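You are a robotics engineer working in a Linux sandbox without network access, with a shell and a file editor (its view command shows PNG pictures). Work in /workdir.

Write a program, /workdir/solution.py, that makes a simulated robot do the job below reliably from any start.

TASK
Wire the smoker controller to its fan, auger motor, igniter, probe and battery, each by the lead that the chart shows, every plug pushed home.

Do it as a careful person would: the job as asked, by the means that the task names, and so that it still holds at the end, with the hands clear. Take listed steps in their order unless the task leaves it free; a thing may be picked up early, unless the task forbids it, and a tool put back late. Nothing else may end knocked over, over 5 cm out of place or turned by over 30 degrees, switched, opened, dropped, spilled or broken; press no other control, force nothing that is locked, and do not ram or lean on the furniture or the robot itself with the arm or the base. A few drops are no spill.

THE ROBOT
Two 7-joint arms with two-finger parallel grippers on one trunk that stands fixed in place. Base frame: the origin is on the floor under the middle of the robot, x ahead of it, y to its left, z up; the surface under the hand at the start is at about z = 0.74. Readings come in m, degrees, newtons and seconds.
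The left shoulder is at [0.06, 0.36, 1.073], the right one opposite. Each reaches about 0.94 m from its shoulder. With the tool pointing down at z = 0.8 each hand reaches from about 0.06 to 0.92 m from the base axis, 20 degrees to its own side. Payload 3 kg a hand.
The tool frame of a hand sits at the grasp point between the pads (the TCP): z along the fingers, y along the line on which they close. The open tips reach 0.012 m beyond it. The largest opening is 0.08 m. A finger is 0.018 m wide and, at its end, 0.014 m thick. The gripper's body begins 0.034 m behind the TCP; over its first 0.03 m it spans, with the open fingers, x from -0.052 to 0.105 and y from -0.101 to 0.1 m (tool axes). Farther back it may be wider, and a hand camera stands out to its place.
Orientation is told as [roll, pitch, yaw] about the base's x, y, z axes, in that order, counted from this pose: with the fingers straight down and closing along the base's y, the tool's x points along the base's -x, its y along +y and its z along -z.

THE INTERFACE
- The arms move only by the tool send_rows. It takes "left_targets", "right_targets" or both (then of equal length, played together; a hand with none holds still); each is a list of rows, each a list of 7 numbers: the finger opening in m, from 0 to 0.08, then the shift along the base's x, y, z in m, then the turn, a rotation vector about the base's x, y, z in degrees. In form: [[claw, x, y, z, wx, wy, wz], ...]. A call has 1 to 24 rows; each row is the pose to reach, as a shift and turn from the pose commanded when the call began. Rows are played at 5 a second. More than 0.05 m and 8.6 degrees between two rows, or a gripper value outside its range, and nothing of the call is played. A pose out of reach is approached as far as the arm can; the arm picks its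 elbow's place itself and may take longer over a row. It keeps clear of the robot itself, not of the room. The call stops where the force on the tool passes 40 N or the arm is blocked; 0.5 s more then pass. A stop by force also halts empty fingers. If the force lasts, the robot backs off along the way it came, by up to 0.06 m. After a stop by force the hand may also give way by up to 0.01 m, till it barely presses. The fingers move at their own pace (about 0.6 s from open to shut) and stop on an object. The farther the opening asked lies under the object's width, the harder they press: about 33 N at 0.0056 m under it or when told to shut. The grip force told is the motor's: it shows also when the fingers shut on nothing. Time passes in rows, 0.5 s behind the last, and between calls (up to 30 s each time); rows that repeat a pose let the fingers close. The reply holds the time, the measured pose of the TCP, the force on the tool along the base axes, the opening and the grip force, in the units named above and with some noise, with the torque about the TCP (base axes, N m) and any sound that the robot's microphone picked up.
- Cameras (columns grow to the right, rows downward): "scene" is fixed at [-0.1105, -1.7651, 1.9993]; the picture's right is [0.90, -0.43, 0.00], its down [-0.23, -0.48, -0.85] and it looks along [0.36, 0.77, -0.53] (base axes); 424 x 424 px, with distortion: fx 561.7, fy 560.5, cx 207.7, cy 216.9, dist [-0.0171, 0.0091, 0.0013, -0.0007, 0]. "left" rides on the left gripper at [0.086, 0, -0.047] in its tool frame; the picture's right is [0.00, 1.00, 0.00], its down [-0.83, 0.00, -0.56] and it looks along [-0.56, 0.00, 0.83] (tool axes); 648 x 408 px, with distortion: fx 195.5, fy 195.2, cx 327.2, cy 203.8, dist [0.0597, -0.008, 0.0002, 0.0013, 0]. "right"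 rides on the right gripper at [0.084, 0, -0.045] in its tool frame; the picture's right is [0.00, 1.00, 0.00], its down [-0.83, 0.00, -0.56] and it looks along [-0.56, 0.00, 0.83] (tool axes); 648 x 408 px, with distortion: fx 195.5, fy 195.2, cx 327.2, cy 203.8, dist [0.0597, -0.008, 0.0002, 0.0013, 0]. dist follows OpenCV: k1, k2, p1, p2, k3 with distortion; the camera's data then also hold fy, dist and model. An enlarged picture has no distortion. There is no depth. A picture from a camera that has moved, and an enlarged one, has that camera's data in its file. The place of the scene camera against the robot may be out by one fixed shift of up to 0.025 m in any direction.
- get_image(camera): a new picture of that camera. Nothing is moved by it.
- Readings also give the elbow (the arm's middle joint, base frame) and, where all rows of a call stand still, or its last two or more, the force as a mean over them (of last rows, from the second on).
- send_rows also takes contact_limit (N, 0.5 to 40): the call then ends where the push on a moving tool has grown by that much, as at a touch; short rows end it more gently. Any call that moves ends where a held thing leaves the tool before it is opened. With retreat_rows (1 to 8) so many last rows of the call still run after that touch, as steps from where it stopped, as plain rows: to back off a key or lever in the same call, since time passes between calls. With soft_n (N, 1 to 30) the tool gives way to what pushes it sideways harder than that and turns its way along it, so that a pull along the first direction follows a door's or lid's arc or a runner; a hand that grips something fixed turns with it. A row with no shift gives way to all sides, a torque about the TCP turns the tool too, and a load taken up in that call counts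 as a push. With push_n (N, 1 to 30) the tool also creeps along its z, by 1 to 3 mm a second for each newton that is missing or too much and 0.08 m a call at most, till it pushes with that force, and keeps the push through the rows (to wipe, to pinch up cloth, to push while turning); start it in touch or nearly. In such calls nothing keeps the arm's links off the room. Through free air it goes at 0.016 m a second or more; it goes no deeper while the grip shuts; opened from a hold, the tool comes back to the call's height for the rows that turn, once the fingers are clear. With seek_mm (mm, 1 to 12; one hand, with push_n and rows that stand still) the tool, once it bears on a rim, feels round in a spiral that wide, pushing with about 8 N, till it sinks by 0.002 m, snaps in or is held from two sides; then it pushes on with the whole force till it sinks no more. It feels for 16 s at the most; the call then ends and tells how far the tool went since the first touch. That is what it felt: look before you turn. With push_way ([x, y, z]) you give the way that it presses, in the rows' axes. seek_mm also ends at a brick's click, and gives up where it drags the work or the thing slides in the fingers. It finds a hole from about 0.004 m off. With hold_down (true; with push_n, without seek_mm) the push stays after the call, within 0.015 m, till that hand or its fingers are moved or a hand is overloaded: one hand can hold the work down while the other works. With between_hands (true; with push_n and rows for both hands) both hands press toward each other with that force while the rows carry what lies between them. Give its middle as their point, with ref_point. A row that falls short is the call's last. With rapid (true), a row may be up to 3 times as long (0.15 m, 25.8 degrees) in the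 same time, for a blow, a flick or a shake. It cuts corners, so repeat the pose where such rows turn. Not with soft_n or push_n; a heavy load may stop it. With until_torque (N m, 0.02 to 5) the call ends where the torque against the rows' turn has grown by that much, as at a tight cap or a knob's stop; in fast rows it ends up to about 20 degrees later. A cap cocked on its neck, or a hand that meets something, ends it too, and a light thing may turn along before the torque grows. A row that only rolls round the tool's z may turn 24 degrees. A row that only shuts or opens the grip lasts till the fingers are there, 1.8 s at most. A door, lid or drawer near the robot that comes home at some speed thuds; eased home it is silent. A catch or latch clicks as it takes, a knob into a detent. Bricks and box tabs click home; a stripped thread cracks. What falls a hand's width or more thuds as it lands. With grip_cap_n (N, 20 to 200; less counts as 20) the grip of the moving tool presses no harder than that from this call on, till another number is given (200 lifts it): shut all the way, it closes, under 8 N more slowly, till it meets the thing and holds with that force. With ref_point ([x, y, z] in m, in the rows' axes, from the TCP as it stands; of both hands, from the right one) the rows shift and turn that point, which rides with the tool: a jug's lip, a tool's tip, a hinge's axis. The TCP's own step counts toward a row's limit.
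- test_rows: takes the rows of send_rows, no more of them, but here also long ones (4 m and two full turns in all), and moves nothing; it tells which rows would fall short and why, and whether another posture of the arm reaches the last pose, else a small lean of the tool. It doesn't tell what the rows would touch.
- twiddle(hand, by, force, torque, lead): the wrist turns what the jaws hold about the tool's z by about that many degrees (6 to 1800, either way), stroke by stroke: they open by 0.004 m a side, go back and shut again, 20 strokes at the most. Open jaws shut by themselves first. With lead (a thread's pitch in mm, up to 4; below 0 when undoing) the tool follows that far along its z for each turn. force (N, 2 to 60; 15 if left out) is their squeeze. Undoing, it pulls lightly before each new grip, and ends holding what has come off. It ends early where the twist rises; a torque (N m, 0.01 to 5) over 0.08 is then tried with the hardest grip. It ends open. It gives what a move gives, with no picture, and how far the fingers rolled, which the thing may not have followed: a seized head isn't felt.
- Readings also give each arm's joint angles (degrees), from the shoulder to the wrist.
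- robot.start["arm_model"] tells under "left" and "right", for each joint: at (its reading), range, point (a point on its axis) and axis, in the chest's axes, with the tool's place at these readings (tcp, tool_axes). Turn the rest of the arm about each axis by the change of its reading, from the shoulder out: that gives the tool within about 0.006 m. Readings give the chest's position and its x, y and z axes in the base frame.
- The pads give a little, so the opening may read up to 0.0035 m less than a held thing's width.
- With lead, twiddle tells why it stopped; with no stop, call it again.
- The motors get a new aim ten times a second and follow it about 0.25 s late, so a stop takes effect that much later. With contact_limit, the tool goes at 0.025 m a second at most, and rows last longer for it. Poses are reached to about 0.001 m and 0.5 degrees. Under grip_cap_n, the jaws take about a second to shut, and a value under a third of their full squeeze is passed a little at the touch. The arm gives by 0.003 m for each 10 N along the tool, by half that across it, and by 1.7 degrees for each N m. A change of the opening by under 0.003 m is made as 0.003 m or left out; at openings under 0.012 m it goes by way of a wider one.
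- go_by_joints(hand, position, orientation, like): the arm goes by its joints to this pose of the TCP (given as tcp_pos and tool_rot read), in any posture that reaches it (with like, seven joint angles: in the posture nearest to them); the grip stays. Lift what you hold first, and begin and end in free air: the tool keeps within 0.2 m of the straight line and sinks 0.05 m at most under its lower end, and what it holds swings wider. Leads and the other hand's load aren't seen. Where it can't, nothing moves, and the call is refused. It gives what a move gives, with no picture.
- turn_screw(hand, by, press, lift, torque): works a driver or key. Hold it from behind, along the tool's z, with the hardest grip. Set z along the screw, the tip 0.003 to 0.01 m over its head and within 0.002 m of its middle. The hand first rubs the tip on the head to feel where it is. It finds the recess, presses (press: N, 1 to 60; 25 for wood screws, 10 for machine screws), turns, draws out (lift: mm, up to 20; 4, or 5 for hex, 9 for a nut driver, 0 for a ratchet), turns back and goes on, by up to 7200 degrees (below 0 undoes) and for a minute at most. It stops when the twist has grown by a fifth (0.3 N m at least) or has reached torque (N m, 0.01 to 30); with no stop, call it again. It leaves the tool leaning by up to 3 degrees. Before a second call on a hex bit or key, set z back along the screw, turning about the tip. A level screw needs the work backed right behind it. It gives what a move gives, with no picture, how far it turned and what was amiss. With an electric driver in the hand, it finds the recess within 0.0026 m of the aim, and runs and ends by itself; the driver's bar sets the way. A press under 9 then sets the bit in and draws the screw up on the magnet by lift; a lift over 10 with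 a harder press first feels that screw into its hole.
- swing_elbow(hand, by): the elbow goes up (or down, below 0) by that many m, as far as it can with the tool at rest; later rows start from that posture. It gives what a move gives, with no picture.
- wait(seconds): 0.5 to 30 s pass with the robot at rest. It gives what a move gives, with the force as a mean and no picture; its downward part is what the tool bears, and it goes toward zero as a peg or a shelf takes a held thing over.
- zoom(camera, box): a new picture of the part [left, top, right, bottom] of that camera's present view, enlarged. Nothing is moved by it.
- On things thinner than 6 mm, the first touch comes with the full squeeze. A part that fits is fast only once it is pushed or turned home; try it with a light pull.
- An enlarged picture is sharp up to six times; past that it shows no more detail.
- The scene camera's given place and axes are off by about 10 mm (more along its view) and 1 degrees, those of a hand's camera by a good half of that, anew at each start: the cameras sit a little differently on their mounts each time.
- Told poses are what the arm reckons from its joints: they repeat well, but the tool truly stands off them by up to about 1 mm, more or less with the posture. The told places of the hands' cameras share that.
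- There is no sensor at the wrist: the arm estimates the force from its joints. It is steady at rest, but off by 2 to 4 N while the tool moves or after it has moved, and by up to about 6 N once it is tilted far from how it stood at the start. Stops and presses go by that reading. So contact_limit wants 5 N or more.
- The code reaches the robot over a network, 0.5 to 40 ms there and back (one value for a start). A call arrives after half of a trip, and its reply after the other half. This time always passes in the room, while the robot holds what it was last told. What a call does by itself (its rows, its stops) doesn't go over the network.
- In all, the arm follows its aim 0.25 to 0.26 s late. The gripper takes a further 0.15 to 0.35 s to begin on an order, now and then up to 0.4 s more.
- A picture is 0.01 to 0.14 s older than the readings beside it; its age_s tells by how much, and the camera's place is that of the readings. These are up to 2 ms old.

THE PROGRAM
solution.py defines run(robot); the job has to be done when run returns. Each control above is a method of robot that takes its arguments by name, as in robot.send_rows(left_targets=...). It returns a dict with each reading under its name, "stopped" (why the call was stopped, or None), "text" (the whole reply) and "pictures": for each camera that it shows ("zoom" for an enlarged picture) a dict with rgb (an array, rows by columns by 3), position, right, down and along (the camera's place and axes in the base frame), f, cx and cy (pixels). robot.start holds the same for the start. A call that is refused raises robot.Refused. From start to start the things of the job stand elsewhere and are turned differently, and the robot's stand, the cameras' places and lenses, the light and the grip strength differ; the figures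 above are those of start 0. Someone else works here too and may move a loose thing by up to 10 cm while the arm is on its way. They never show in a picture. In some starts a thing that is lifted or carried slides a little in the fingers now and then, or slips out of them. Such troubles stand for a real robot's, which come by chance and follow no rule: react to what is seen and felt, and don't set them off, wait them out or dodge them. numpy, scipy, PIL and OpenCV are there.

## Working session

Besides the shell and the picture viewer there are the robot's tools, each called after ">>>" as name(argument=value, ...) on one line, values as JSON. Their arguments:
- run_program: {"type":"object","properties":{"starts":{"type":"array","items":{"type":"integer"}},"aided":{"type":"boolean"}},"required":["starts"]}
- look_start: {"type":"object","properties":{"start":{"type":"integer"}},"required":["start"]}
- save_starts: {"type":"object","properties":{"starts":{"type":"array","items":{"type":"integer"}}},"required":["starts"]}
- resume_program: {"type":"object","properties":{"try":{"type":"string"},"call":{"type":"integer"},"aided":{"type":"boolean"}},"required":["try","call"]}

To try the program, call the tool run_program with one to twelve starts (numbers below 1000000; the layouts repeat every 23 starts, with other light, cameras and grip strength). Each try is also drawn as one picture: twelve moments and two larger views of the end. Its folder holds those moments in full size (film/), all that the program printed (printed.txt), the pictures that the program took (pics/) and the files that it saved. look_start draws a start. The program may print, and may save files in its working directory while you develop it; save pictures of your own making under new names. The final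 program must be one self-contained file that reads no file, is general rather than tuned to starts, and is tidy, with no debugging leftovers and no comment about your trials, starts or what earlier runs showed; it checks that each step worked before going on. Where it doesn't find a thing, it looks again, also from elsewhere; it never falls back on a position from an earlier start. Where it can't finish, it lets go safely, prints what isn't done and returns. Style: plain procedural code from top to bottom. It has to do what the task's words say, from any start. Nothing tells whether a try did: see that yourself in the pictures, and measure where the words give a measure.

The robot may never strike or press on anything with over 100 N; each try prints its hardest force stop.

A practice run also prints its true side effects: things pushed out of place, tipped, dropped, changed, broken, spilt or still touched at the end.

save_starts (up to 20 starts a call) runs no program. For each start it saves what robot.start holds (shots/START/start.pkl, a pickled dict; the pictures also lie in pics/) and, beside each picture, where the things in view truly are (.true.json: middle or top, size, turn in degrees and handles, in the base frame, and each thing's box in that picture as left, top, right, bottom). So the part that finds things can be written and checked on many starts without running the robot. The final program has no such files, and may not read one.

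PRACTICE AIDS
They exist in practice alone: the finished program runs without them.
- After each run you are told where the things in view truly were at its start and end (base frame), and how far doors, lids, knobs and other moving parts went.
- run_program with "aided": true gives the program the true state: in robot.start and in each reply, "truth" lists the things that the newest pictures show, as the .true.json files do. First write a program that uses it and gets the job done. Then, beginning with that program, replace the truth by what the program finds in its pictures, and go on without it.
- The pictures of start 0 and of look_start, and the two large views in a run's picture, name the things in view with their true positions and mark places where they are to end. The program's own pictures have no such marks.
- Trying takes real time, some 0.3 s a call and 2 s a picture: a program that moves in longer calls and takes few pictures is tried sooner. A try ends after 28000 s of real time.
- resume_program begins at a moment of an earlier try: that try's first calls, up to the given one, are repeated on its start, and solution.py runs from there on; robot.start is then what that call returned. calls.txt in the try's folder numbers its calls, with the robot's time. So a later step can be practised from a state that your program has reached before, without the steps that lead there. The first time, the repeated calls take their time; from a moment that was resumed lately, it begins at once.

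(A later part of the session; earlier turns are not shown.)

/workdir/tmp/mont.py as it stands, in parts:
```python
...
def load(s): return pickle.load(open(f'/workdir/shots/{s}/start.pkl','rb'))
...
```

View /workdir/tmp/scene0.png

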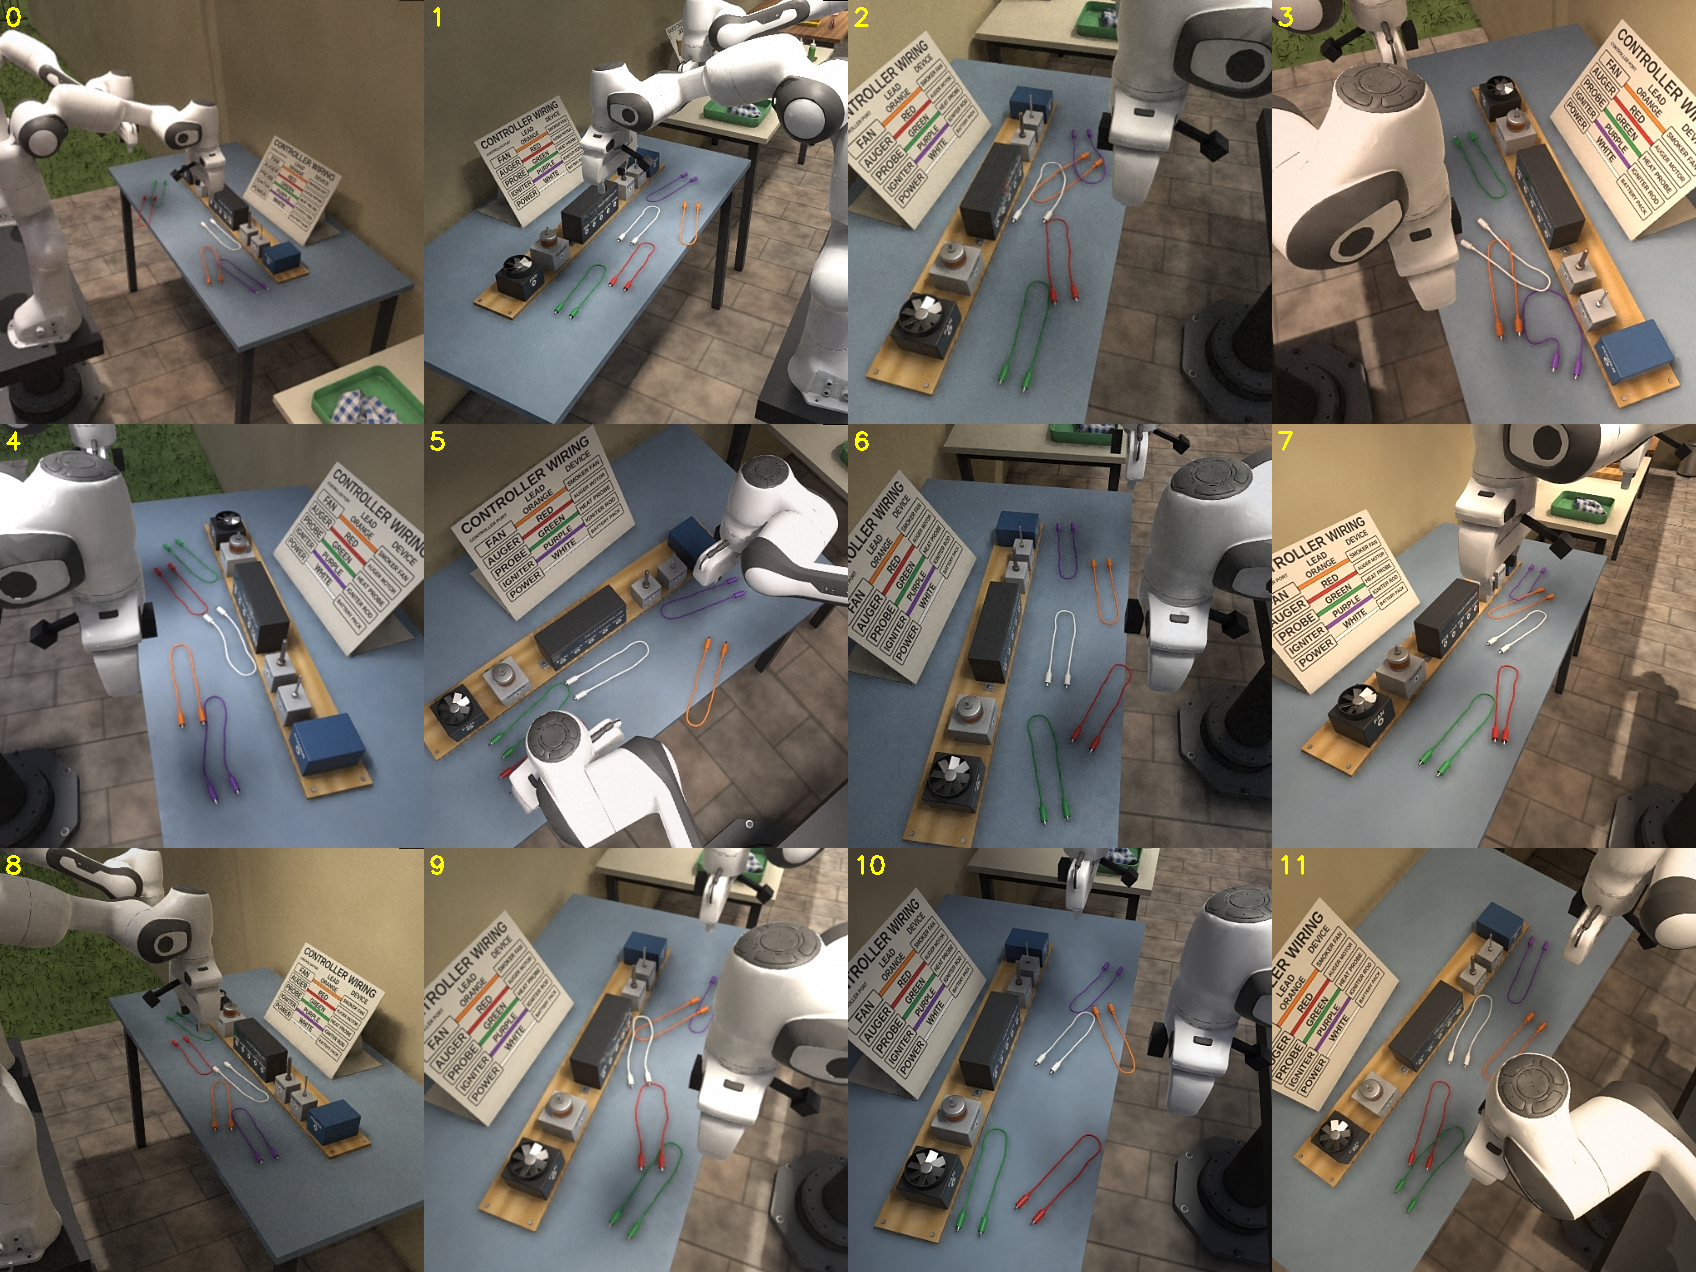

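View /workdir/tmp/hand0.png

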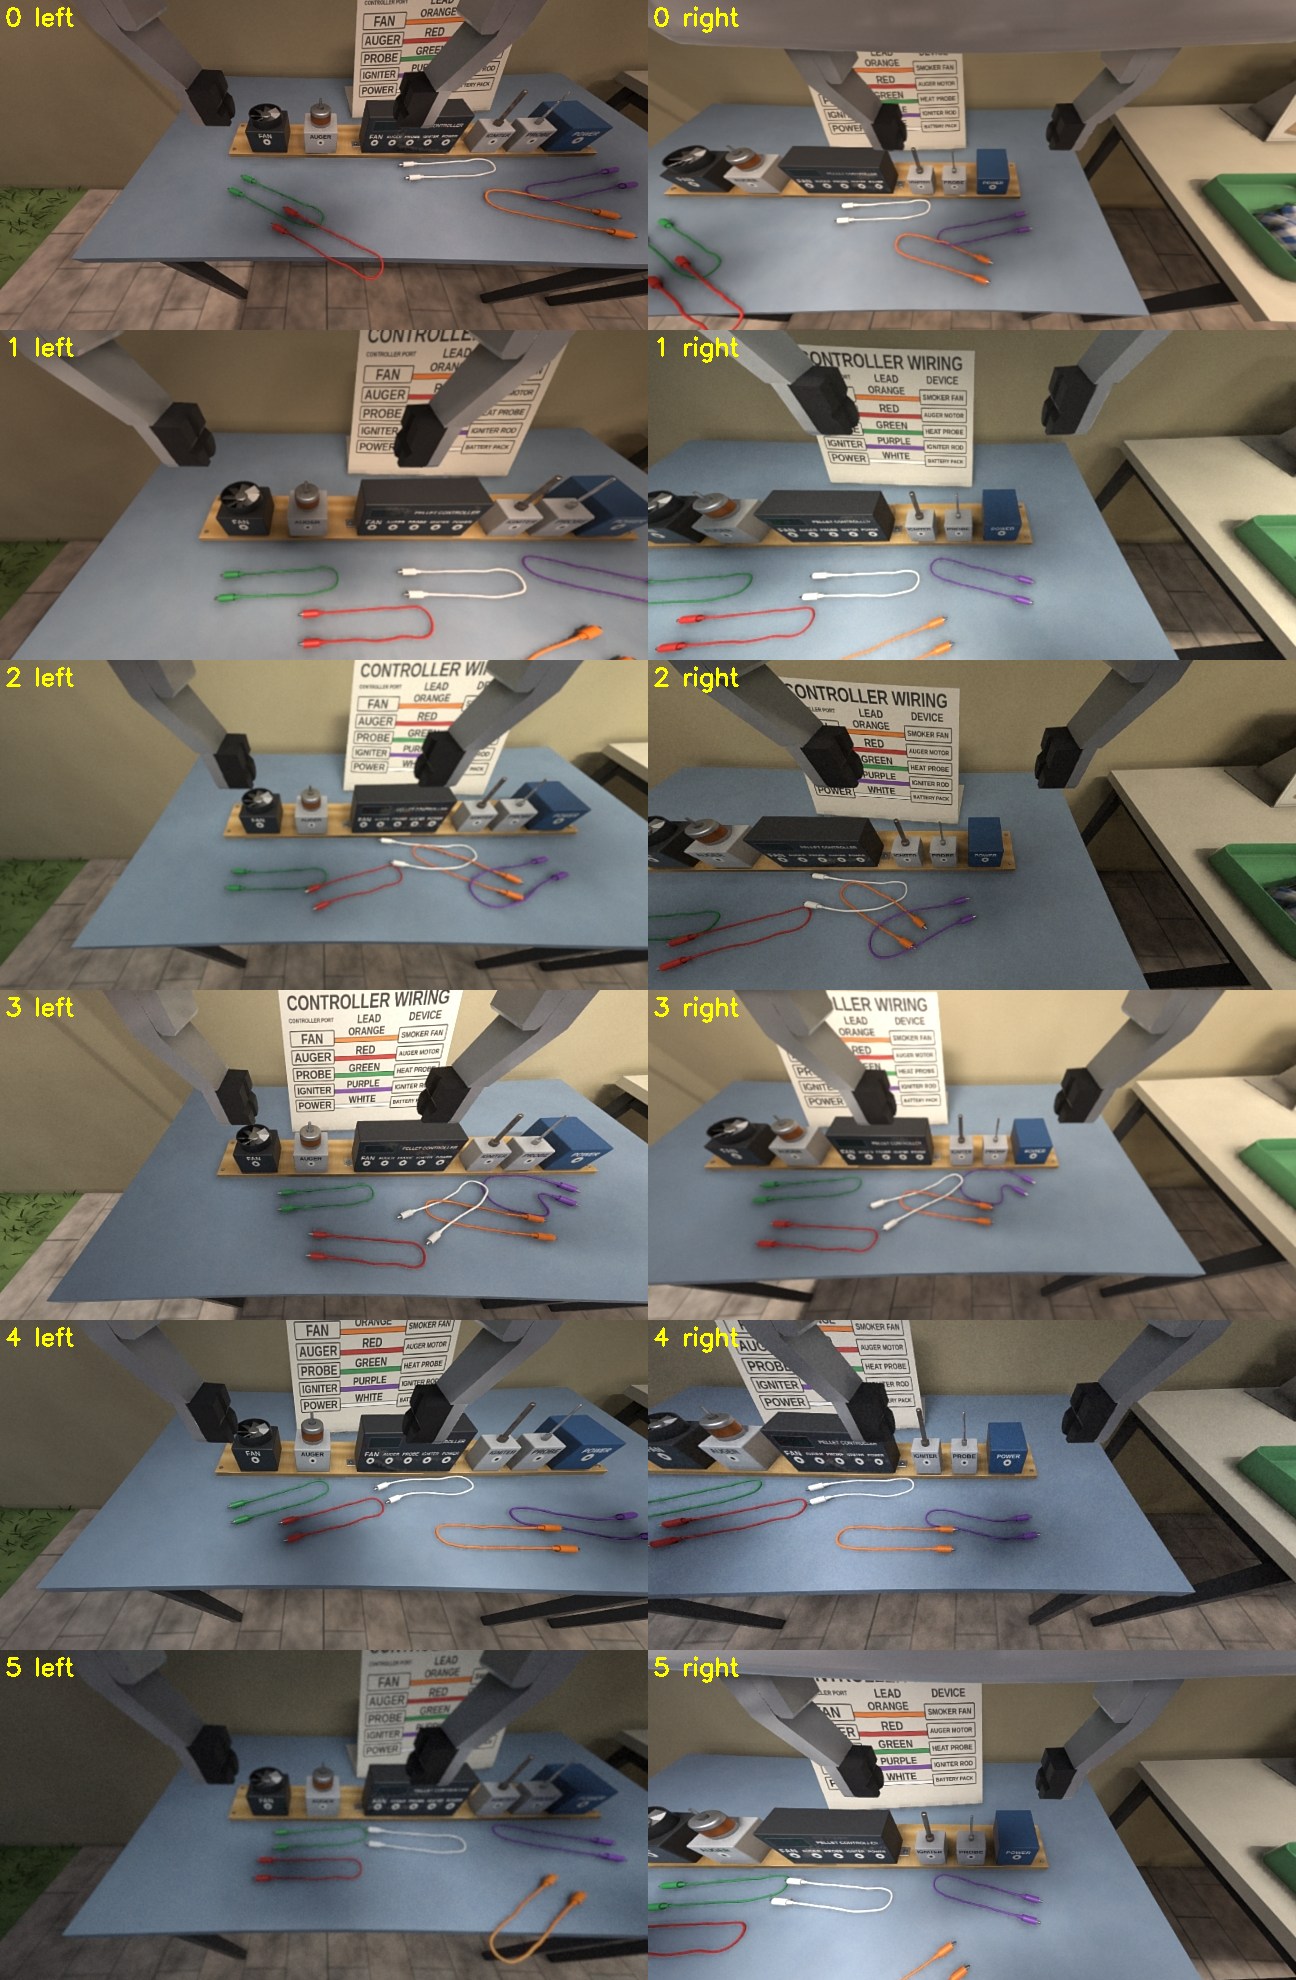

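View /workdir/tmp/scene1.png

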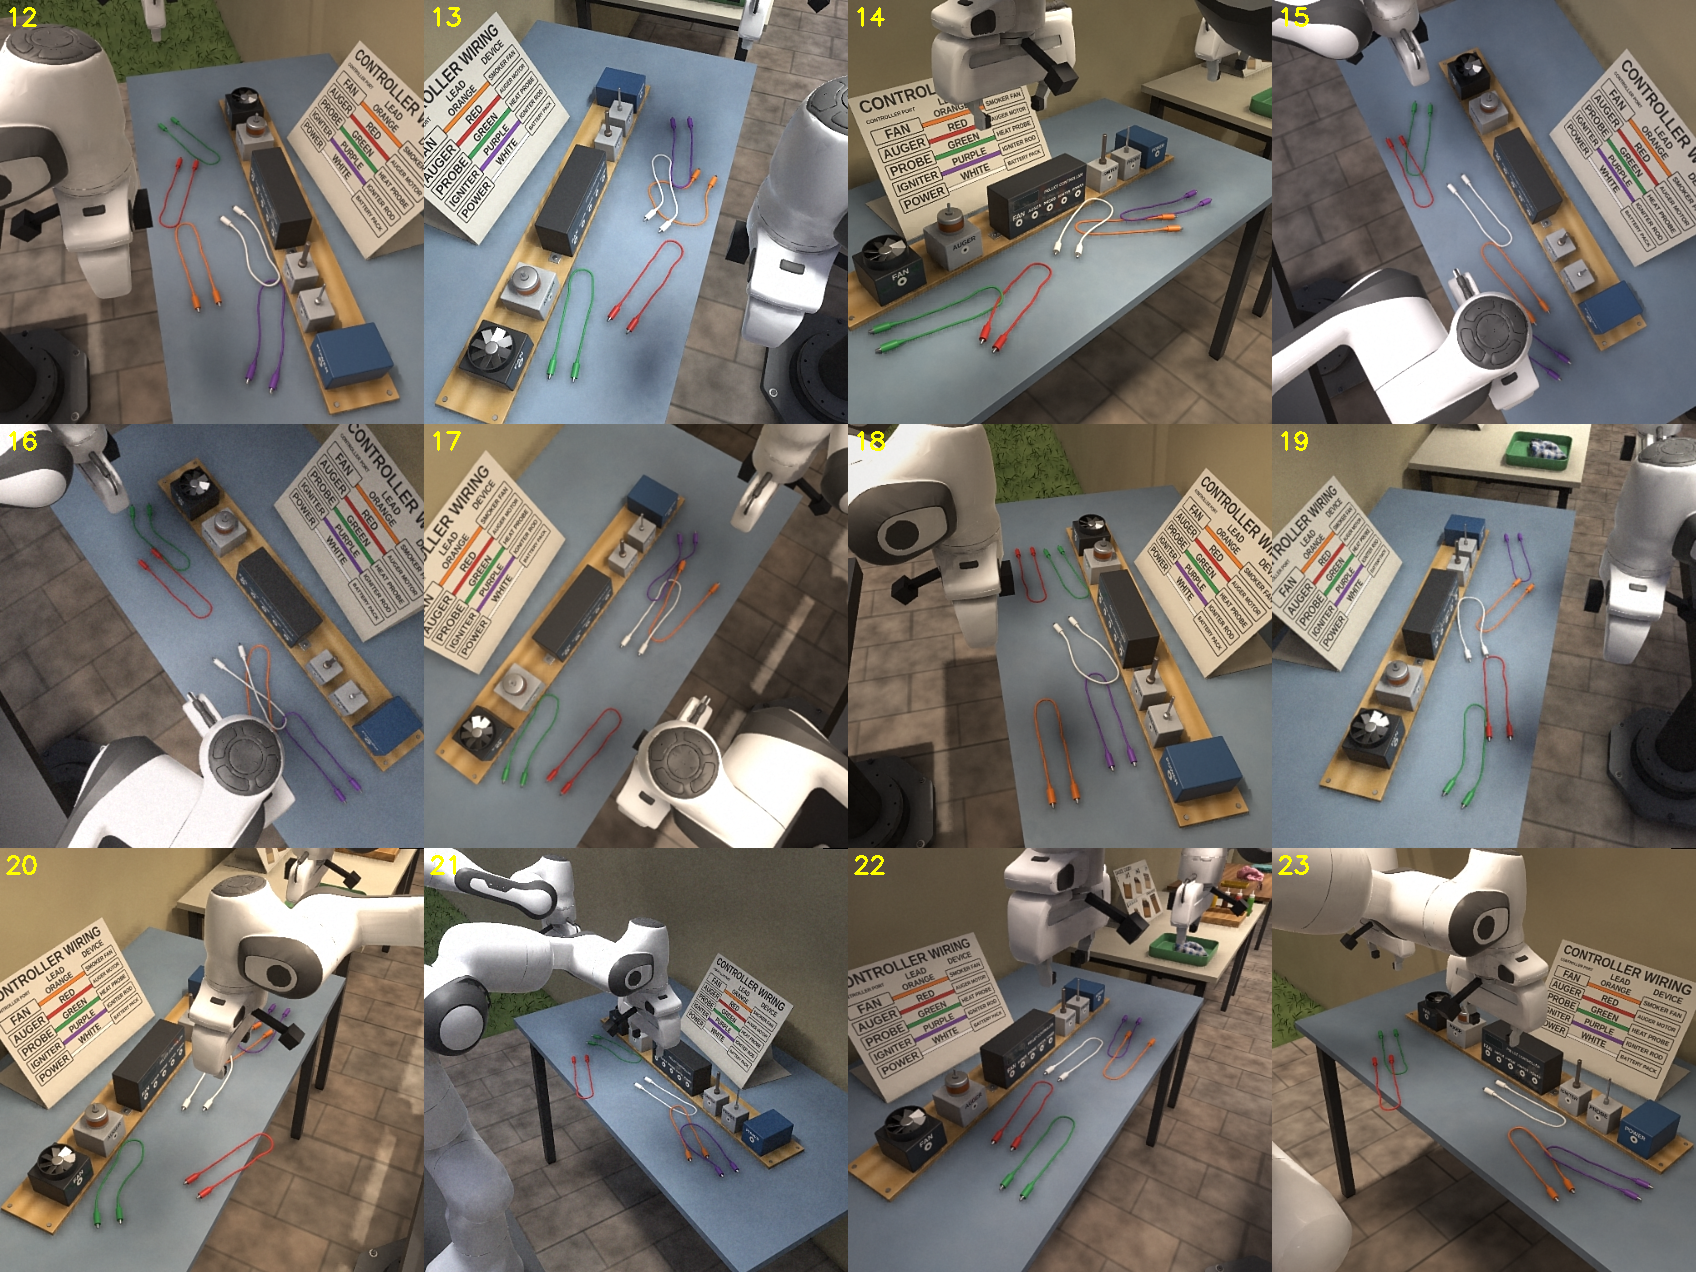

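```bash
cd /workdir && cat > tmp/lay.py <<'E'
import json,glob,pickle,numpy as np
for s in list(range(26))+[46,47]:
    th={}
    for f in glob.glob(f'shots/{s}/pics/*.true.json'):
        for t in json.load(open(f))['things']:
            th[(t['name'],tuple(t['centre']))]=t
    d=pickle.load(open(f'shots/{s}/start.pkl','rb'))
    out=[]
    for c in ['orange','red','green','purple','white']:
        ps=[t for (n,_),t in th.items() if n==c+' plug']
        out.append(c[0]+':'+' '.join('(%.3f,%.3f,%.3f)'%tuple(p['centre']) for p in ps))
    print(s,' '.join(out), set(n for n,_ in th if 'plug' not in n and 'lead' not in n) or '')
print({tuple(t['size']) for t in th.values() if 'size' in t})
E
python3 tmp/lay.py
```

```text
0 o:(0.575,-0.388,0.746) (0.616,-0.395,0.746) r:(0.575,0.245,0.746) (0.615,0.226,0.747) g:(0.667,0.354,0.746) (0.706,0.334,0.746) p:(0.690,-0.493,0.746) (0.733,-0.491,0.746) w:(0.714,-0.057,0.746) (0.757,-0.053,0.746) 
1 o:(0.571,-0.150,0.746) (0.613,-0.135,0.746) r:(0.588,0.303,0.746) (0.632,0.306,0.746) g:(0.661,0.457,0.746) (0.704,0.460,0.746) p:(0.653,-0.305,0.746) (0.695,-0.317,0.746) w:(0.667,0.115,0.746) (0.711,0.117,0.746) 
2 o:(0.615,-0.110,0.746) (0.655,-0.129,0.747) r:(0.591,0.291,0.746) (0.631,0.309,0.746) g:(0.634,0.485,0.746) (0.678,0.483,0.746) p:(0.662,-0.229,0.746) (0.704,-0.214,0.746) w:(0.697,0.105,0.747) (0.769,0.120,0.746) 
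3 o:(0.627,-0.141,0.746) (0.666,-0.146,0.746) r:(0.584,0.299,0.746) (0.628,0.296,0.746) g:(0.691,0.368,0.746) (0.735,0.373,0.746) p:(0.709,-0.235,0.746) (0.745,-0.260,0.746) w:(0.622,0.066,0.747) (0.675,0.107,0.747) 
4 o:(0.592,-0.190,0.746) (0.636,-0.191,0.746) r:(0.609,0.298,0.746) (0.651,0.313,0.746) g:(0.652,0.408,0.746) (0.693,0.425,0.746) p:(0.621,-0.353,0.746) (0.664,-0.345,0.746) w:(0.709,0.085,0.746) (0.749,0.105,0.746) 
5 o:(0.582,-0.205,0.746) (0.618,-0.180,0.746) r:(0.620,0.388,0.746) (0.664,0.389,0.746) g:(0.700,0.359,0.746) (0.744,0.364,0.746) p:(0.672,-0.337,0.746) (0.714,-0.350,0.746) w:(0.708,0.145,0.746) (0.751,0.140,0.747) 
6 o:(0.578,-0.157,0.746) (0.621,-0.149,0.746) r:(0.578,0.372,0.746) (0.619,0.356,0.746) g:(0.622,0.509,0.746) (0.664,0.522,0.746) p:(0.695,-0.299,0.746) (0.738,-0.292,0.746) w:(0.652,0.228,0.746) (0.696,0.229,0.746) 
7 o:(0.632,-0.235,0.746) (0.670,-0.257,0.747) r:(0.561,0.291,0.746) (0.582,0.295,0.746) g:(0.639,0.409,0.746) (0.683,0.403,0.746) p:(0.701,-0.382,0.746) (0.744,-0.384,0.746) w:(0.666,0.047,0.746) (0.708,0.033,0.746) 
8 o:(0.577,-0.214,0.746) (0.618,-0.231,0.746) r:(0.632,0.224,0.746) (0.675,0.231,0.746) g:(0.677,0.393,0.746) (0.719,0.404,0.746) p:(0.625,-0.374,0.746) (0.669,-0.378,0.746) w:(0.692,0.025,0.746) (0.736,0.033,0.746) 
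9 o:(0.626,-0.133,0.747) (0.660,-0.160,0.746) r:(0.600,0.328,0.747) (0.642,0.342,0.746) g:(0.608,0.482,0.746) (0.650,0.471,0.746) p:(0.586,-0.256,0.746) (0.630,-0.261,0.746) w:(0.697,0.133,0.747) (0.735,0.155,0.746) 
10 o:(0.570,-0.123,0.746) (0.609,-0.103,0.746) r:(0.619,0.458,0.746) (0.658,0.437,0.746) g:(0.717,0.497,0.746) (0.761,0.500,0.746) p:(0.571,-0.281,0.746) (0.613,-0.291,0.746) w:(0.671,0.105,0.746) (0.712,0.089,0.746) 
11 o:(0.586,-0.189,0.746) (0.630,-0.194,0.746) r:(0.630,0.276,0.746) (0.673,0.292,0.746) g:(0.607,0.379,0.746) (0.657,0.357,0.746) p:(0.710,-0.416,0.746) (0.753,-0.408,0.746) w:(0.703,0.006,0.746) (0.744,0.022,0.746) 
12 o:(0.600,-0.145,0.746) (0.644,-0.142,0.746) r:(0.628,0.261,0.746) (0.669,0.244,0.746) g:(0.605,0.414,0.746) (0.643,0.436,0.746) p:(0.672,-0.303,0.746) (0.709,-0.328,0.746) w:(0.706,0.046,0.746) (0.743,0.071,0.746) 
13 o:(0.554,-0.131,0.746) (0.597,-0.140,0.746) r:(0.628,0.256,0.746) (0.670,0.244,0.746) g:(0.701,0.370,0.746) (0.744,0.378,0.746) p:(0.651,-0.303,0.746) (0.692,-0.287,0.746) w:(0.628,0.021,0.747) (0.668,0.003,0.747) 
14 o:(0.596,-0.232,0.746) (0.631,-0.259,0.746) r:(0.598,0.234,0.746) (0.630,0.240,0.747) g:(0.711,0.367,0.746) (0.754,0.358,0.746) p:(0.609,-0.375,0.746) (0.652,-0.381,0.746) w:(0.680,-0.028,0.746) (0.715,-0.002,0.746) 
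15 o:(0.678,-0.309,0.746) (0.720,-0.299,0.746) r:(0.557,0.270,0.746) (0.591,0.262,0.747) g:(0.663,0.344,0.746) (0.700,0.319,0.746) p:(0.662,-0.444,0.746) (0.701,-0.423,0.746) w:(0.652,0.073,0.746) (0.696,0.080,0.746) 
16 o:(0.602,-0.161,0.746) (0.638,-0.195,0.747) r:(0.627,0.325,0.746) (0.671,0.332,0.746) g:(0.686,0.465,0.746) (0.724,0.443,0.746) p:(0.677,-0.382,0.746) (0.719,-0.384,0.746) w:(0.634,0.010,0.746) (0.694,0.003,0.746) 
17 o:(0.585,-0.118,0.746) (0.688,-0.126,0.747) r:(0.612,0.490,0.746) (0.656,0.486,0.746) g:(0.706,0.528,0.746) (0.747,0.545,0.746) p:(0.700,-0.215,0.746) (0.734,-0.189,0.746) w:(0.649,0.118,0.747) (0.696,0.126,0.746) 
18 o:(0.581,-0.302,0.746) (0.625,-0.303,0.746) r:(0.623,0.409,0.746) (0.667,0.410,0.746) g:(0.706,0.391,0.746) (0.749,0.399,0.746) p:(0.703,-0.257,0.746) (0.747,-0.257,0.746) w:(0.677,0.095,0.746) (0.719,0.110,0.746) 
19 o:(0.611,-0.057,0.746) (0.652,-0.072,0.747) r:(0.579,0.396,0.746) (0.621,0.408,0.746) g:(0.627,0.555,0.746) (0.669,0.541,0.746) p:(0.682,-0.291,0.746) (0.724,-0.277,0.746) w:(0.680,0.196,0.747) (0.719,0.217,0.746) 
20 o:(0.635,-0.190,0.746) (0.675,-0.207,0.746) r:(0.564,0.334,0.746) (0.604,0.316,0.746) g:(0.695,0.455,0.746) (0.729,0.482,0.746) p:(0.622,-0.298,0.746) (0.666,-0.300,0.746) w:(0.667,0.114,0.746) (0.714,0.134,0.746) 
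21 o:(0.637,-0.300,0.746) (0.681,-0.316,0.746) r:(0.584,0.270,0.746) (0.624,0.253,0.746) g:(0.684,0.328,0.746) (0.720,0.354,0.746) p:(0.670,-0.389,0.746) (0.713,-0.397,0.746) w:(0.689,0.030,0.746) (0.732,0.039,0.746) 
22 o:(0.574,-0.226,0.746) (0.646,-0.229,0.746) r:(0.677,0.275,0.746) (0.720,0.282,0.746) g:(0.592,0.355,0.746) (0.636,0.357,0.746) p:(0.650,-0.319,0.746) (0.693,-0.312,0.746) w:(0.707,0.039,0.746) (0.750,0.034,0.746) 
23 o:(0.575,-0.388,0.746) (0.616,-0.395,0.746) r:(0.575,0.245,0.746) (0.615,0.226,0.747) g:(0.667,0.354,0.746) (0.706,0.334,0.746) p:(0.690,-0.493,0.746) (0.733,-0.491,0.746) w:(0.714,-0.057,0.746) (0.757,-0.053,0.746) 
24 o:(0.571,-0.150,0.746) (0.613,-0.135,0.746) r:(0.588,0.303,0.746) (0.632,0.306,0.746) g:(0.661,0.457,0.746) (0.704,0.460,0.746) p:(0.653,-0.305,0.746) (0.695,-0.317,0.746) w:(0.667,0.115,0.746) (0.711,0.117,0.746) 
25 o:(0.615,-0.110,0.746) (0.655,-0.129,0.747) r:(0.591,0.291,0.746) (0.631,0.309,0.746) g:(0.634,0.485,0.746) (0.678,0.483,0.746) p:(0.662,-0.229,0.746) (0.704,-0.214,0.746) w:(0.697,0.105,0.747) (0.769,0.120,0.746) 
46 o:(0.575,-0.388,0.746) (0.616,-0.395,0.746) r:(0.575,0.245,0.746) (0.615,0.226,0.747) g:(0.667,0.354,0.746) (0.706,0.334,0.746) p:(0.690,-0.493,0.746) (0.733,-0.491,0.746) w:(0.714,-0.057,0.746) (0.757,-0.053,0.746) 
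47 o:(0.571,-0.150,0.746) (0.613,-0.135,0.746) r:(0.588,0.303,0.746) (0.632,0.306,0.746) g:(0.661,0.457,0.746) (0.704,0.460,0.746) p:(0.653,-0.305,0.746) (0.695,-0.317,0.746) w:(0.667,0.115,0.746) (0.711,0.117,0.746) 
{(0.013, 0.013, 0.046)}
```

```bash
cd /workdir && mkdir -p dev && cat > dev/base.py <<'E'
import numpy as np, cv2, pickle, os, time
from scipy.spatial.transform import Rotation as Rot
R0 = np.diag([-1.0, 1.0, -1.0])
def rot_of(rpy): return Rot.from_euler('xyz', rpy, degrees=True).as_matrix() @ R0
class S: pass
def init(robot):
    S.robot=robot; S.last=robot.start; S.cmd={}; S.n=0; S.log=[]
    for h in('left','right'):
        S.cmd[h]=[np.array(robot.start[h+'_tcp_pos']),rot_of(robot.start[h+'_tool_rot']),robot.start[h+'_width']]
def pose(h): return np.array(S.last[h+'_tcp_pos']),rot_of(S.last[h+'_tool_rot'])
def move(h,p=None,R=None,w=None,step=0.045,ang=8,hold=0,**kw):
    p0,Ra,w0=S.cmd[h]
    p=p0 if p is None else np.array(p,float); R=Ra if R is None else R; w=w0 if w is None else w
    rv=Rot.from_matrix(R@Ra.T).as_rotvec(degrees=True)
    n=int(max(1,np.ceil(np.linalg.norm(p-p0)/step),np.ceil(np.linalg.norm(rv)/ang)))
    fr=[(i+1)/n for i in range(n)]+[1.0]*hold
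    done=0
    while fr:
        part,fr=fr[:24],fr[24:]
        rows=[[float(w)]+[float(v) for v in (p-p0)*(f-done)]+[float(v) for v in rv*(f-done)] for f in part]
        t=time.time()
        S.last=S.robot.send_rows(**{h+'_targets':rows},**kw)
        done=part[-1]
        if S.last['stopped']:
            print('STOP',S.last['stopped']); S.cmd[h]=[*pose(h),w]; return S.last
    S.cmd[h]=[p,R,w]
    return S.last
def snap(cam,tag,box=None):
    r=S.robot.get_image(camera=cam) if box is None else S.robot.zoom(camera=cam,box=box)
    p=dict(r['pictures'][cam if box is None else 'zoom']); p['tag']=tag; p['cam']=cam
    p['read']={k:v for k,v in S.last.items() if k not in('pictures','arm_model')}
    p['truth']=r.get('truth')
    S.log.append(p); pickle.dump(S.log,open('log.pkl','wb'))
    return p
E
cat > dev/x1.py <<'E'
def run(robot):
    init(robot)
    print(os.getcwd())
    t=time.time()
    r=move('left',[0.66,0.28,0.86],rot_of([0,0,0]))
    print(r['text'],list(r),list(r['pictures']),time.time()-t)
    t=time.time()
    r=robot.get_image(camera='left'); print(r['text'],list(r),time.time()-t)
    r=robot.zoom(camera='left',box=[200,100,450,300]); print(r['text'],list(r),{k:(v if k!='rgb' else v.shape) for k,v in r['pictures']['zoom'].items()},time.time()-t)
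    snap('left','a'); snap('left','az',[227,150,427,280])
    for y in (0.3,0.15,0.0):
        move('left',[0.74,y,0.82],rot_of([0,0,0]))
        snap('left','b'); snap('left','bz',[200,150,454,310])
    move('left',[0.66,0.35,1.0],rot_of([0,0,0]))
    move('right',[0.66,-0.3,0.86],rot_of([0,0,0]))
    snap('right','c')
    for y in (-0.36,-0.22,-0.08):
        move('right',[0.74,y,0.82],rot_of([0,0,0]))
        snap('right','d'); snap('right','dz',[200,150,454,310])
    move('right',[0.6,-0.05,1.0],rot_of([0,0,0]))
    move('left',[0.6,0.3,1.0],rot_of([0,0,0]),w=0.013)
    move('right',[0.6,0.08,1.0],rot_of([0,-30,90]))
    snap('right','e'); snap('right','ez',[200,150,454,400])
    move('left',[0.6,0.3,1.0],rot_of([0,0,90]),w=0.013)
    snap('right','e'); snap('right','ez',[200,150,454,400])
    snap('scene','s')
E
cat dev/base.py dev/x1.py > solution.py
```

```text
(no output)
```

>>> run_program(starts=[0], aided=true)

```text
start 0: the program ran to its end; ended at 26 s after 35 calls; force stops 0; side effects: none; picture: runs/004_start0/film.png
truly, at the start (base frame, m): orange lead middle [0.634, -0.281, 0.745]; orange plug middle [0.575, -0.388, 0.746], turned 162.0 degrees; orange plug middle [0.616, -0.395, 0.746], turned 156.0 degrees; red lead middle [0.538, 0.132, 0.743]; red plug middle [0.575, 0.245, 0.746], turned -29.0 degrees; red plug middle [0.615, 0.226, 0.747], turned -45.0 degrees; purple lead middle [0.686, -0.377, 0.744]; purple plug middle [0.69, -0.493, 0.746], turned 11.0 degrees; purple plug middle [0.733, -0.491, 0.746], turned 14.0 degrees; green lead middle [0.632, 0.239, 0.742]; green plug middle [0.667, 0.354, 0.746], turned 14.0 degrees; green plug middle [0.706, 0.334, 0.746], turned 57.0 degrees; white lead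 middle [0.747, -0.172, 0.742]; white plug middle [0.714, -0.057, 0.746], turned 59.0 degrees; white plug middle [0.757, -0.053, 0.746], turned 26.0 degrees
truly, at the end (base frame, m): orange lead middle [0.634, -0.281, 0.745]; orange plug middle [0.575, -0.388, 0.746], turned 162.0 degrees; orange plug middle [0.616, -0.395, 0.746], turned 156.0 degrees; red lead middle [0.538, 0.132, 0.743]; red plug middle [0.575, 0.245, 0.746], turned -29.0 degrees; red plug middle [0.615, 0.226, 0.747], turned -45.0 degrees; purple lead middle [0.686, -0.377, 0.744]; purple plug middle [0.69, -0.493, 0.746], turned 11.0 degrees; purple plug middle [0.733, -0.491, 0.746], turned 14.0 degrees; green lead middle [0.632, 0.239, 0.742]; green plug middle [0.667, 0.354, 0.746], turned 14.0 degrees; green plug middle [0.706, 0.334, 0.746], turned 57.0 degrees; white lead middle [0.747, -0.172, 0.742]; white plug middle [0.714, -0.057, 0.746], turned 59.0 degrees; white plug middle [0.757, -0.053, 0.746], turned 26.0 degrees
/workdir/runs/004_start0
t: 1.9
left_tcp_pos: [0.6598, 0.2802, 0.8598]
left_tool_rot: [0.0, 0.2, 0.0]
left_wrist_force: [1.2, 0.5, 0.2]
left_wrist_torque: [-0.09, 0.05, -0.02]
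left_width: 0.08
left_gripper_force: 0.2
left_joint angles: [7.9, 26.8, -0.4, 115.1, 0.3, 38.3, 7.4]
left_elbow: [0.2742, 0.3309, 1.3181]
right_tcp_pos: [0.5629, -0.3696, 1.1117]
right_tool_rot: [0.0, 0.0, 0.0]
right_wrist_force: [-0.6, -0.3, 0.9]
right_wrist_torque: [0.12, -0.05, -0.03]
right_width: 0.08
right_gripper_force: 0.1
right_joint angles: [-1.0, -9.3, -0.1, 123.1, -0.1, 66.2, -1.1]
right_elbow: [0.09, -0.361, 1.3982]
left joints allow a turn about the tool's z of: [250.0, -150.0]
chest position: [-0.0001, -0.0002, 1.0729]
chest axes: [[1.0, 0.0, 0.0002], [0.0, 1.0, 0.0002], [-0.0002, -0.0002, 1.0]] ['stopped', 'text', 't', 'left_tcp_pos', 'left_tool_rot', 'left_wrist_force', 'left_wrist_torque', 'left_width', 'left_gripper_force', 'left_joint angles', 'left_elbow', 'right_tcp_pos', 'right_tool_rot', 'right_wrist_force', 'right_wrist_torque', 'right_width', 'right_gripper_force', 'right_joint angles', 'right_elbow', "left joints allow a turn about the tool's z of", 'chest position', 'chest axes', 'truth', 'pictures'] [] 1.232316493988037
taken ['stopped', 'text', 'taken', 'truth', 'pictures'] 0.6497156620025635
2.08 times; it has an f, cx and cy of its own ['stopped', 'text', '2.08 times; it has an f, cx and cy of its own', 'truth', 'pictures'] {'position': array([0.5746, 0.2796, 0.909 ]), 'right': array([ 4.e-04,  1.e+00, -7.e-04]), 'down': array([8.282e-01, 2.000e-04, 5.605e-01]), 'along': array([ 5.605e-01, -8.000e-04, -8.282e-01]), 'f': 406.6, 'cx': 328.8, 'cy': 212.9, 'age_s': 0.038, 'rgb': (411, 648, 3)} 1.0672471523284912
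```

```bash
cd /workdir && ls runs/004_start0 runs/004_start0/pics | head -60; cat runs/004_start0/calls.txt | head -20; cat > dev/mont.py <<'E'
import pickle,sys,cv2,numpy as np
def mont(ims,cols,out,w=648):
    ims=[cv2.resize(i,(w,int(i.shape[0]*w/i.shape[1])),interpolation=cv2.INTER_AREA if w<i.shape[1] else cv2.INTER_CUBIC) for i in ims]
    rows=[]
    for k in range(0,len(ims),cols):
        r=ims[k:k+cols]; h=max(i.shape[0] for i in r)
        r=[np.pad(i,((0,h-i.shape[0]),(0,0),(0,0))) for i in r]
        r+=[np.zeros_like(r[0])]*(cols-len(r)); rows.append(np.hstack(r))
    cv2.imwrite(out,np.vstack(rows)[...,::-1])
if __name__=='__main__':
    L=pickle.load(open(sys.argv[1]+'/log.pkl','rb'))
    idx=eval(sys.argv[2]) if len(sys.argv)>2 else range(len(L))
    cols=int(sys.argv[3]) if len(sys.argv)>3 else 3
    w=int(sys.argv[4]) if len(sys.argv)>4 else 648
    ims=[]
    for i in idx:
        im=L[i]['rgb'] if L[i]['cam']=='scene' else L[i]['rgb'][::-1,::-1]
        im=im.copy(); cv2.putText(im,f"{i} {L[i]['tag']}",(4,20),0,0.6,(255,255,0),2); ims.append(im)
    mont(ims,cols,'/workdir/tmp/m.png',w)
E
python3 dev/mont.py runs/004_start0 "[0,1,2,3,5,7,10,12,14]"
```

```text
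runs/004_start0:
calls.txt
film
film.png
log.pkl
pics
printed.txt
solution.py

runs/004_start0/pics:
000_left.json
000_left.png
000_right.json
000_right.png
000_scene.json
000_scene.png
002_left.json
002_left.png
003_zoom.json
003_zoom.png
004_left.json
004_left.png
005_zoom.json
005_zoom.png
007_left.json
007_left.png
008_zoom.json
008_zoom.png
010_left.json
010_left.png
011_zoom.json
011_zoom.png
014_left.json
014_left.png
015_zoom.json
015_zoom.png
019_right.json
019_right.png
021_right.json
021_right.png
022_zoom.json
022_zoom.png
024_right.json
024_right.png
025_zoom.json
025_zoom.png
027_right.json
027_right.png
028_zoom.json
028_zoom.png
033_right.json
033_right.png
034_zoom.json
034_zoom.png
037_right.json
037_right.png
038_zoom.json
038_zoom.png
039_scene.json
039_scene.png
1 1.9 s send_rows
2 1.9 s get_image
3 2.0 s zoom
4 2.0 s get_image
5 2.0 s zoom
6 3.3 s send_rows
7 3.3 s get_image
8 3.3 s zoom
9 4.6 s send_rows
10 4.7 s get_image
11 4.7 s zoom
12 6.0 s send_rows
13 6.0 s get_image
14 6.0 s zoom
15 9.1 s send_rows
16 11.8 s send_rows
17 11.8 s get_image
18 12.9 s send_rows
19 12.9 s get_image
20 12.9 s zoom
```

View /workdir/tmp/m.png

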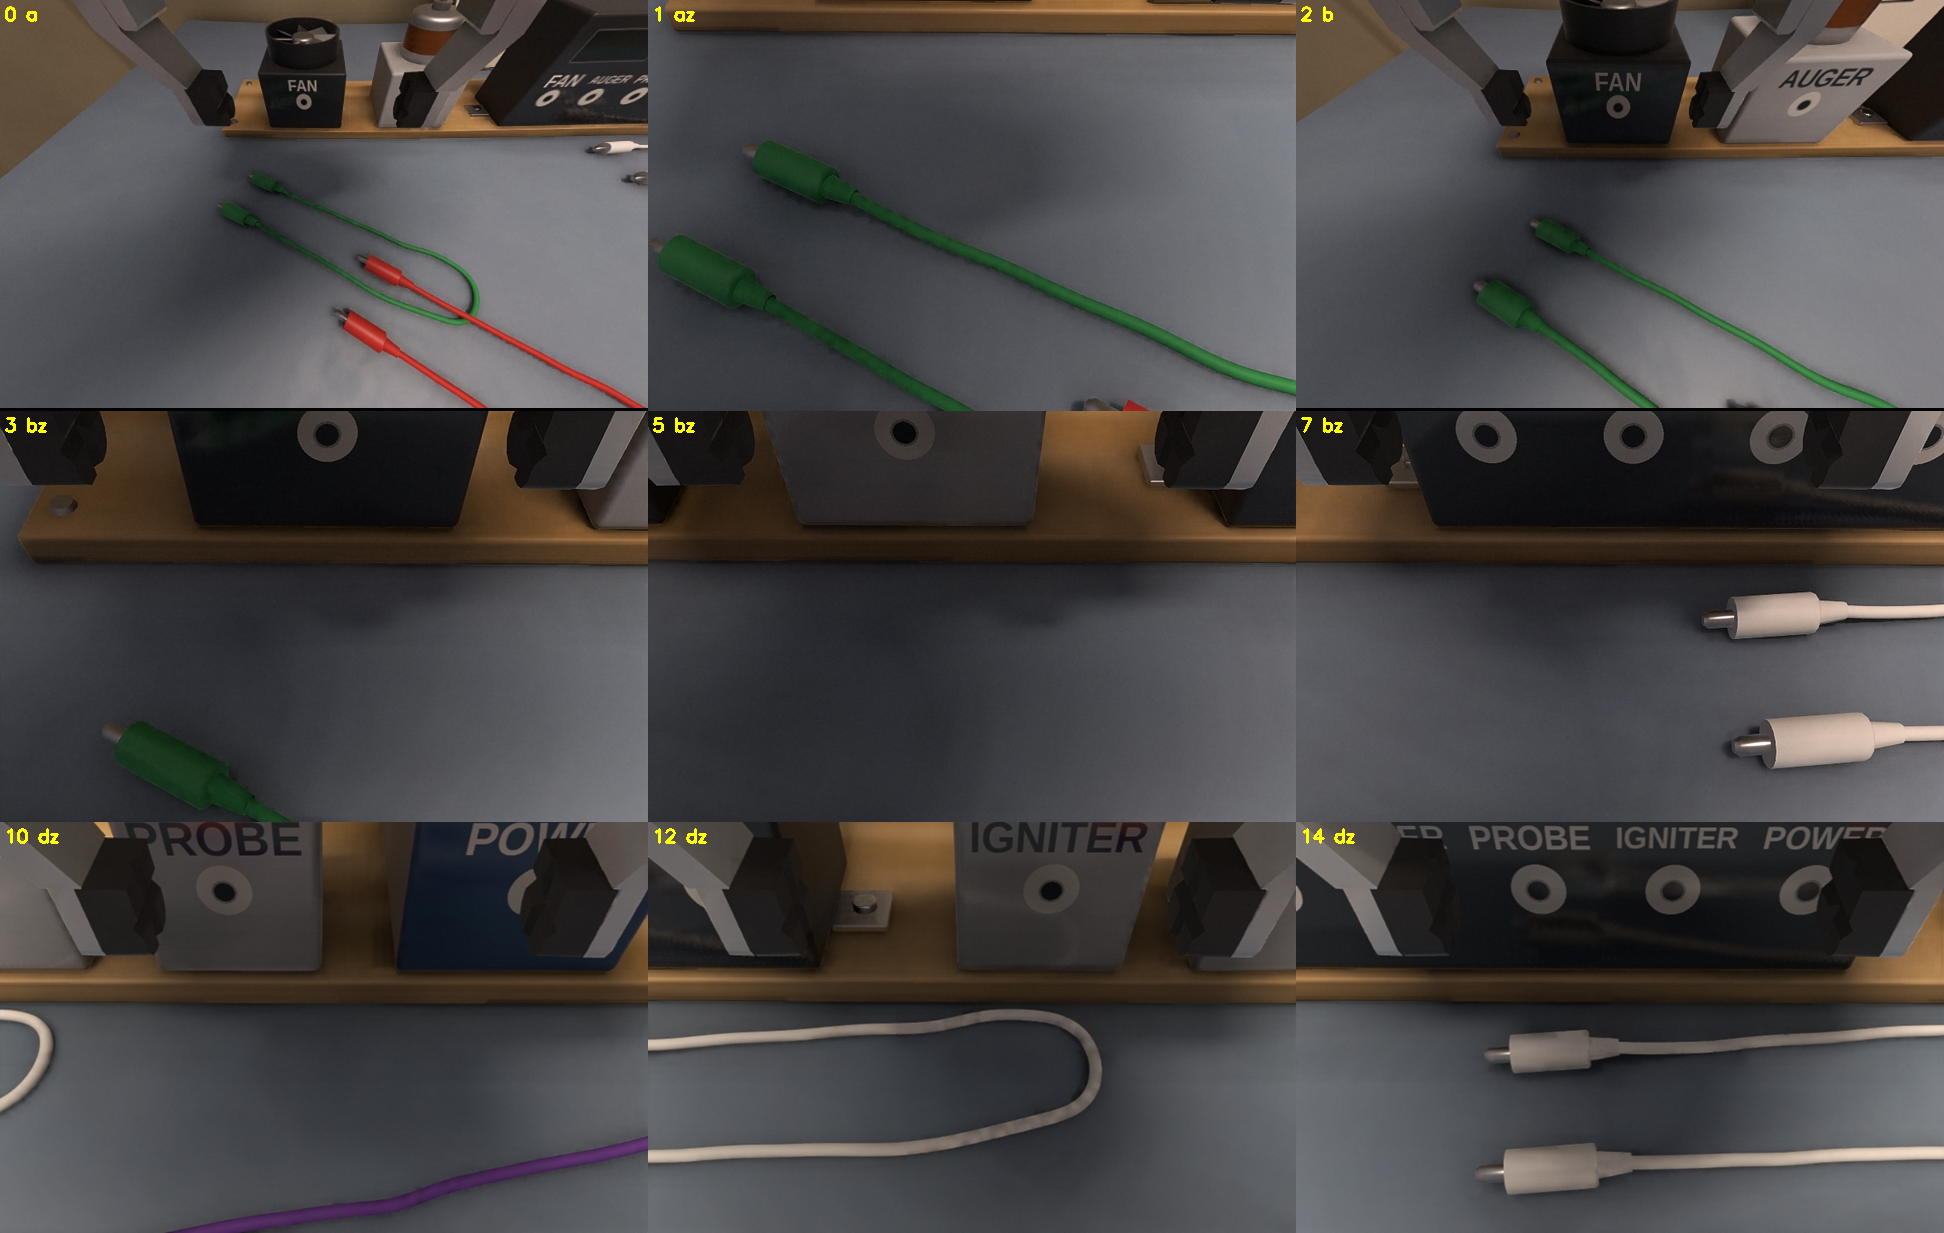

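```bash
cd /workdir && python3 dev/mont.py runs/004_start0 "[15,16,17,18,19,9]"
```

```text
(no output)
```

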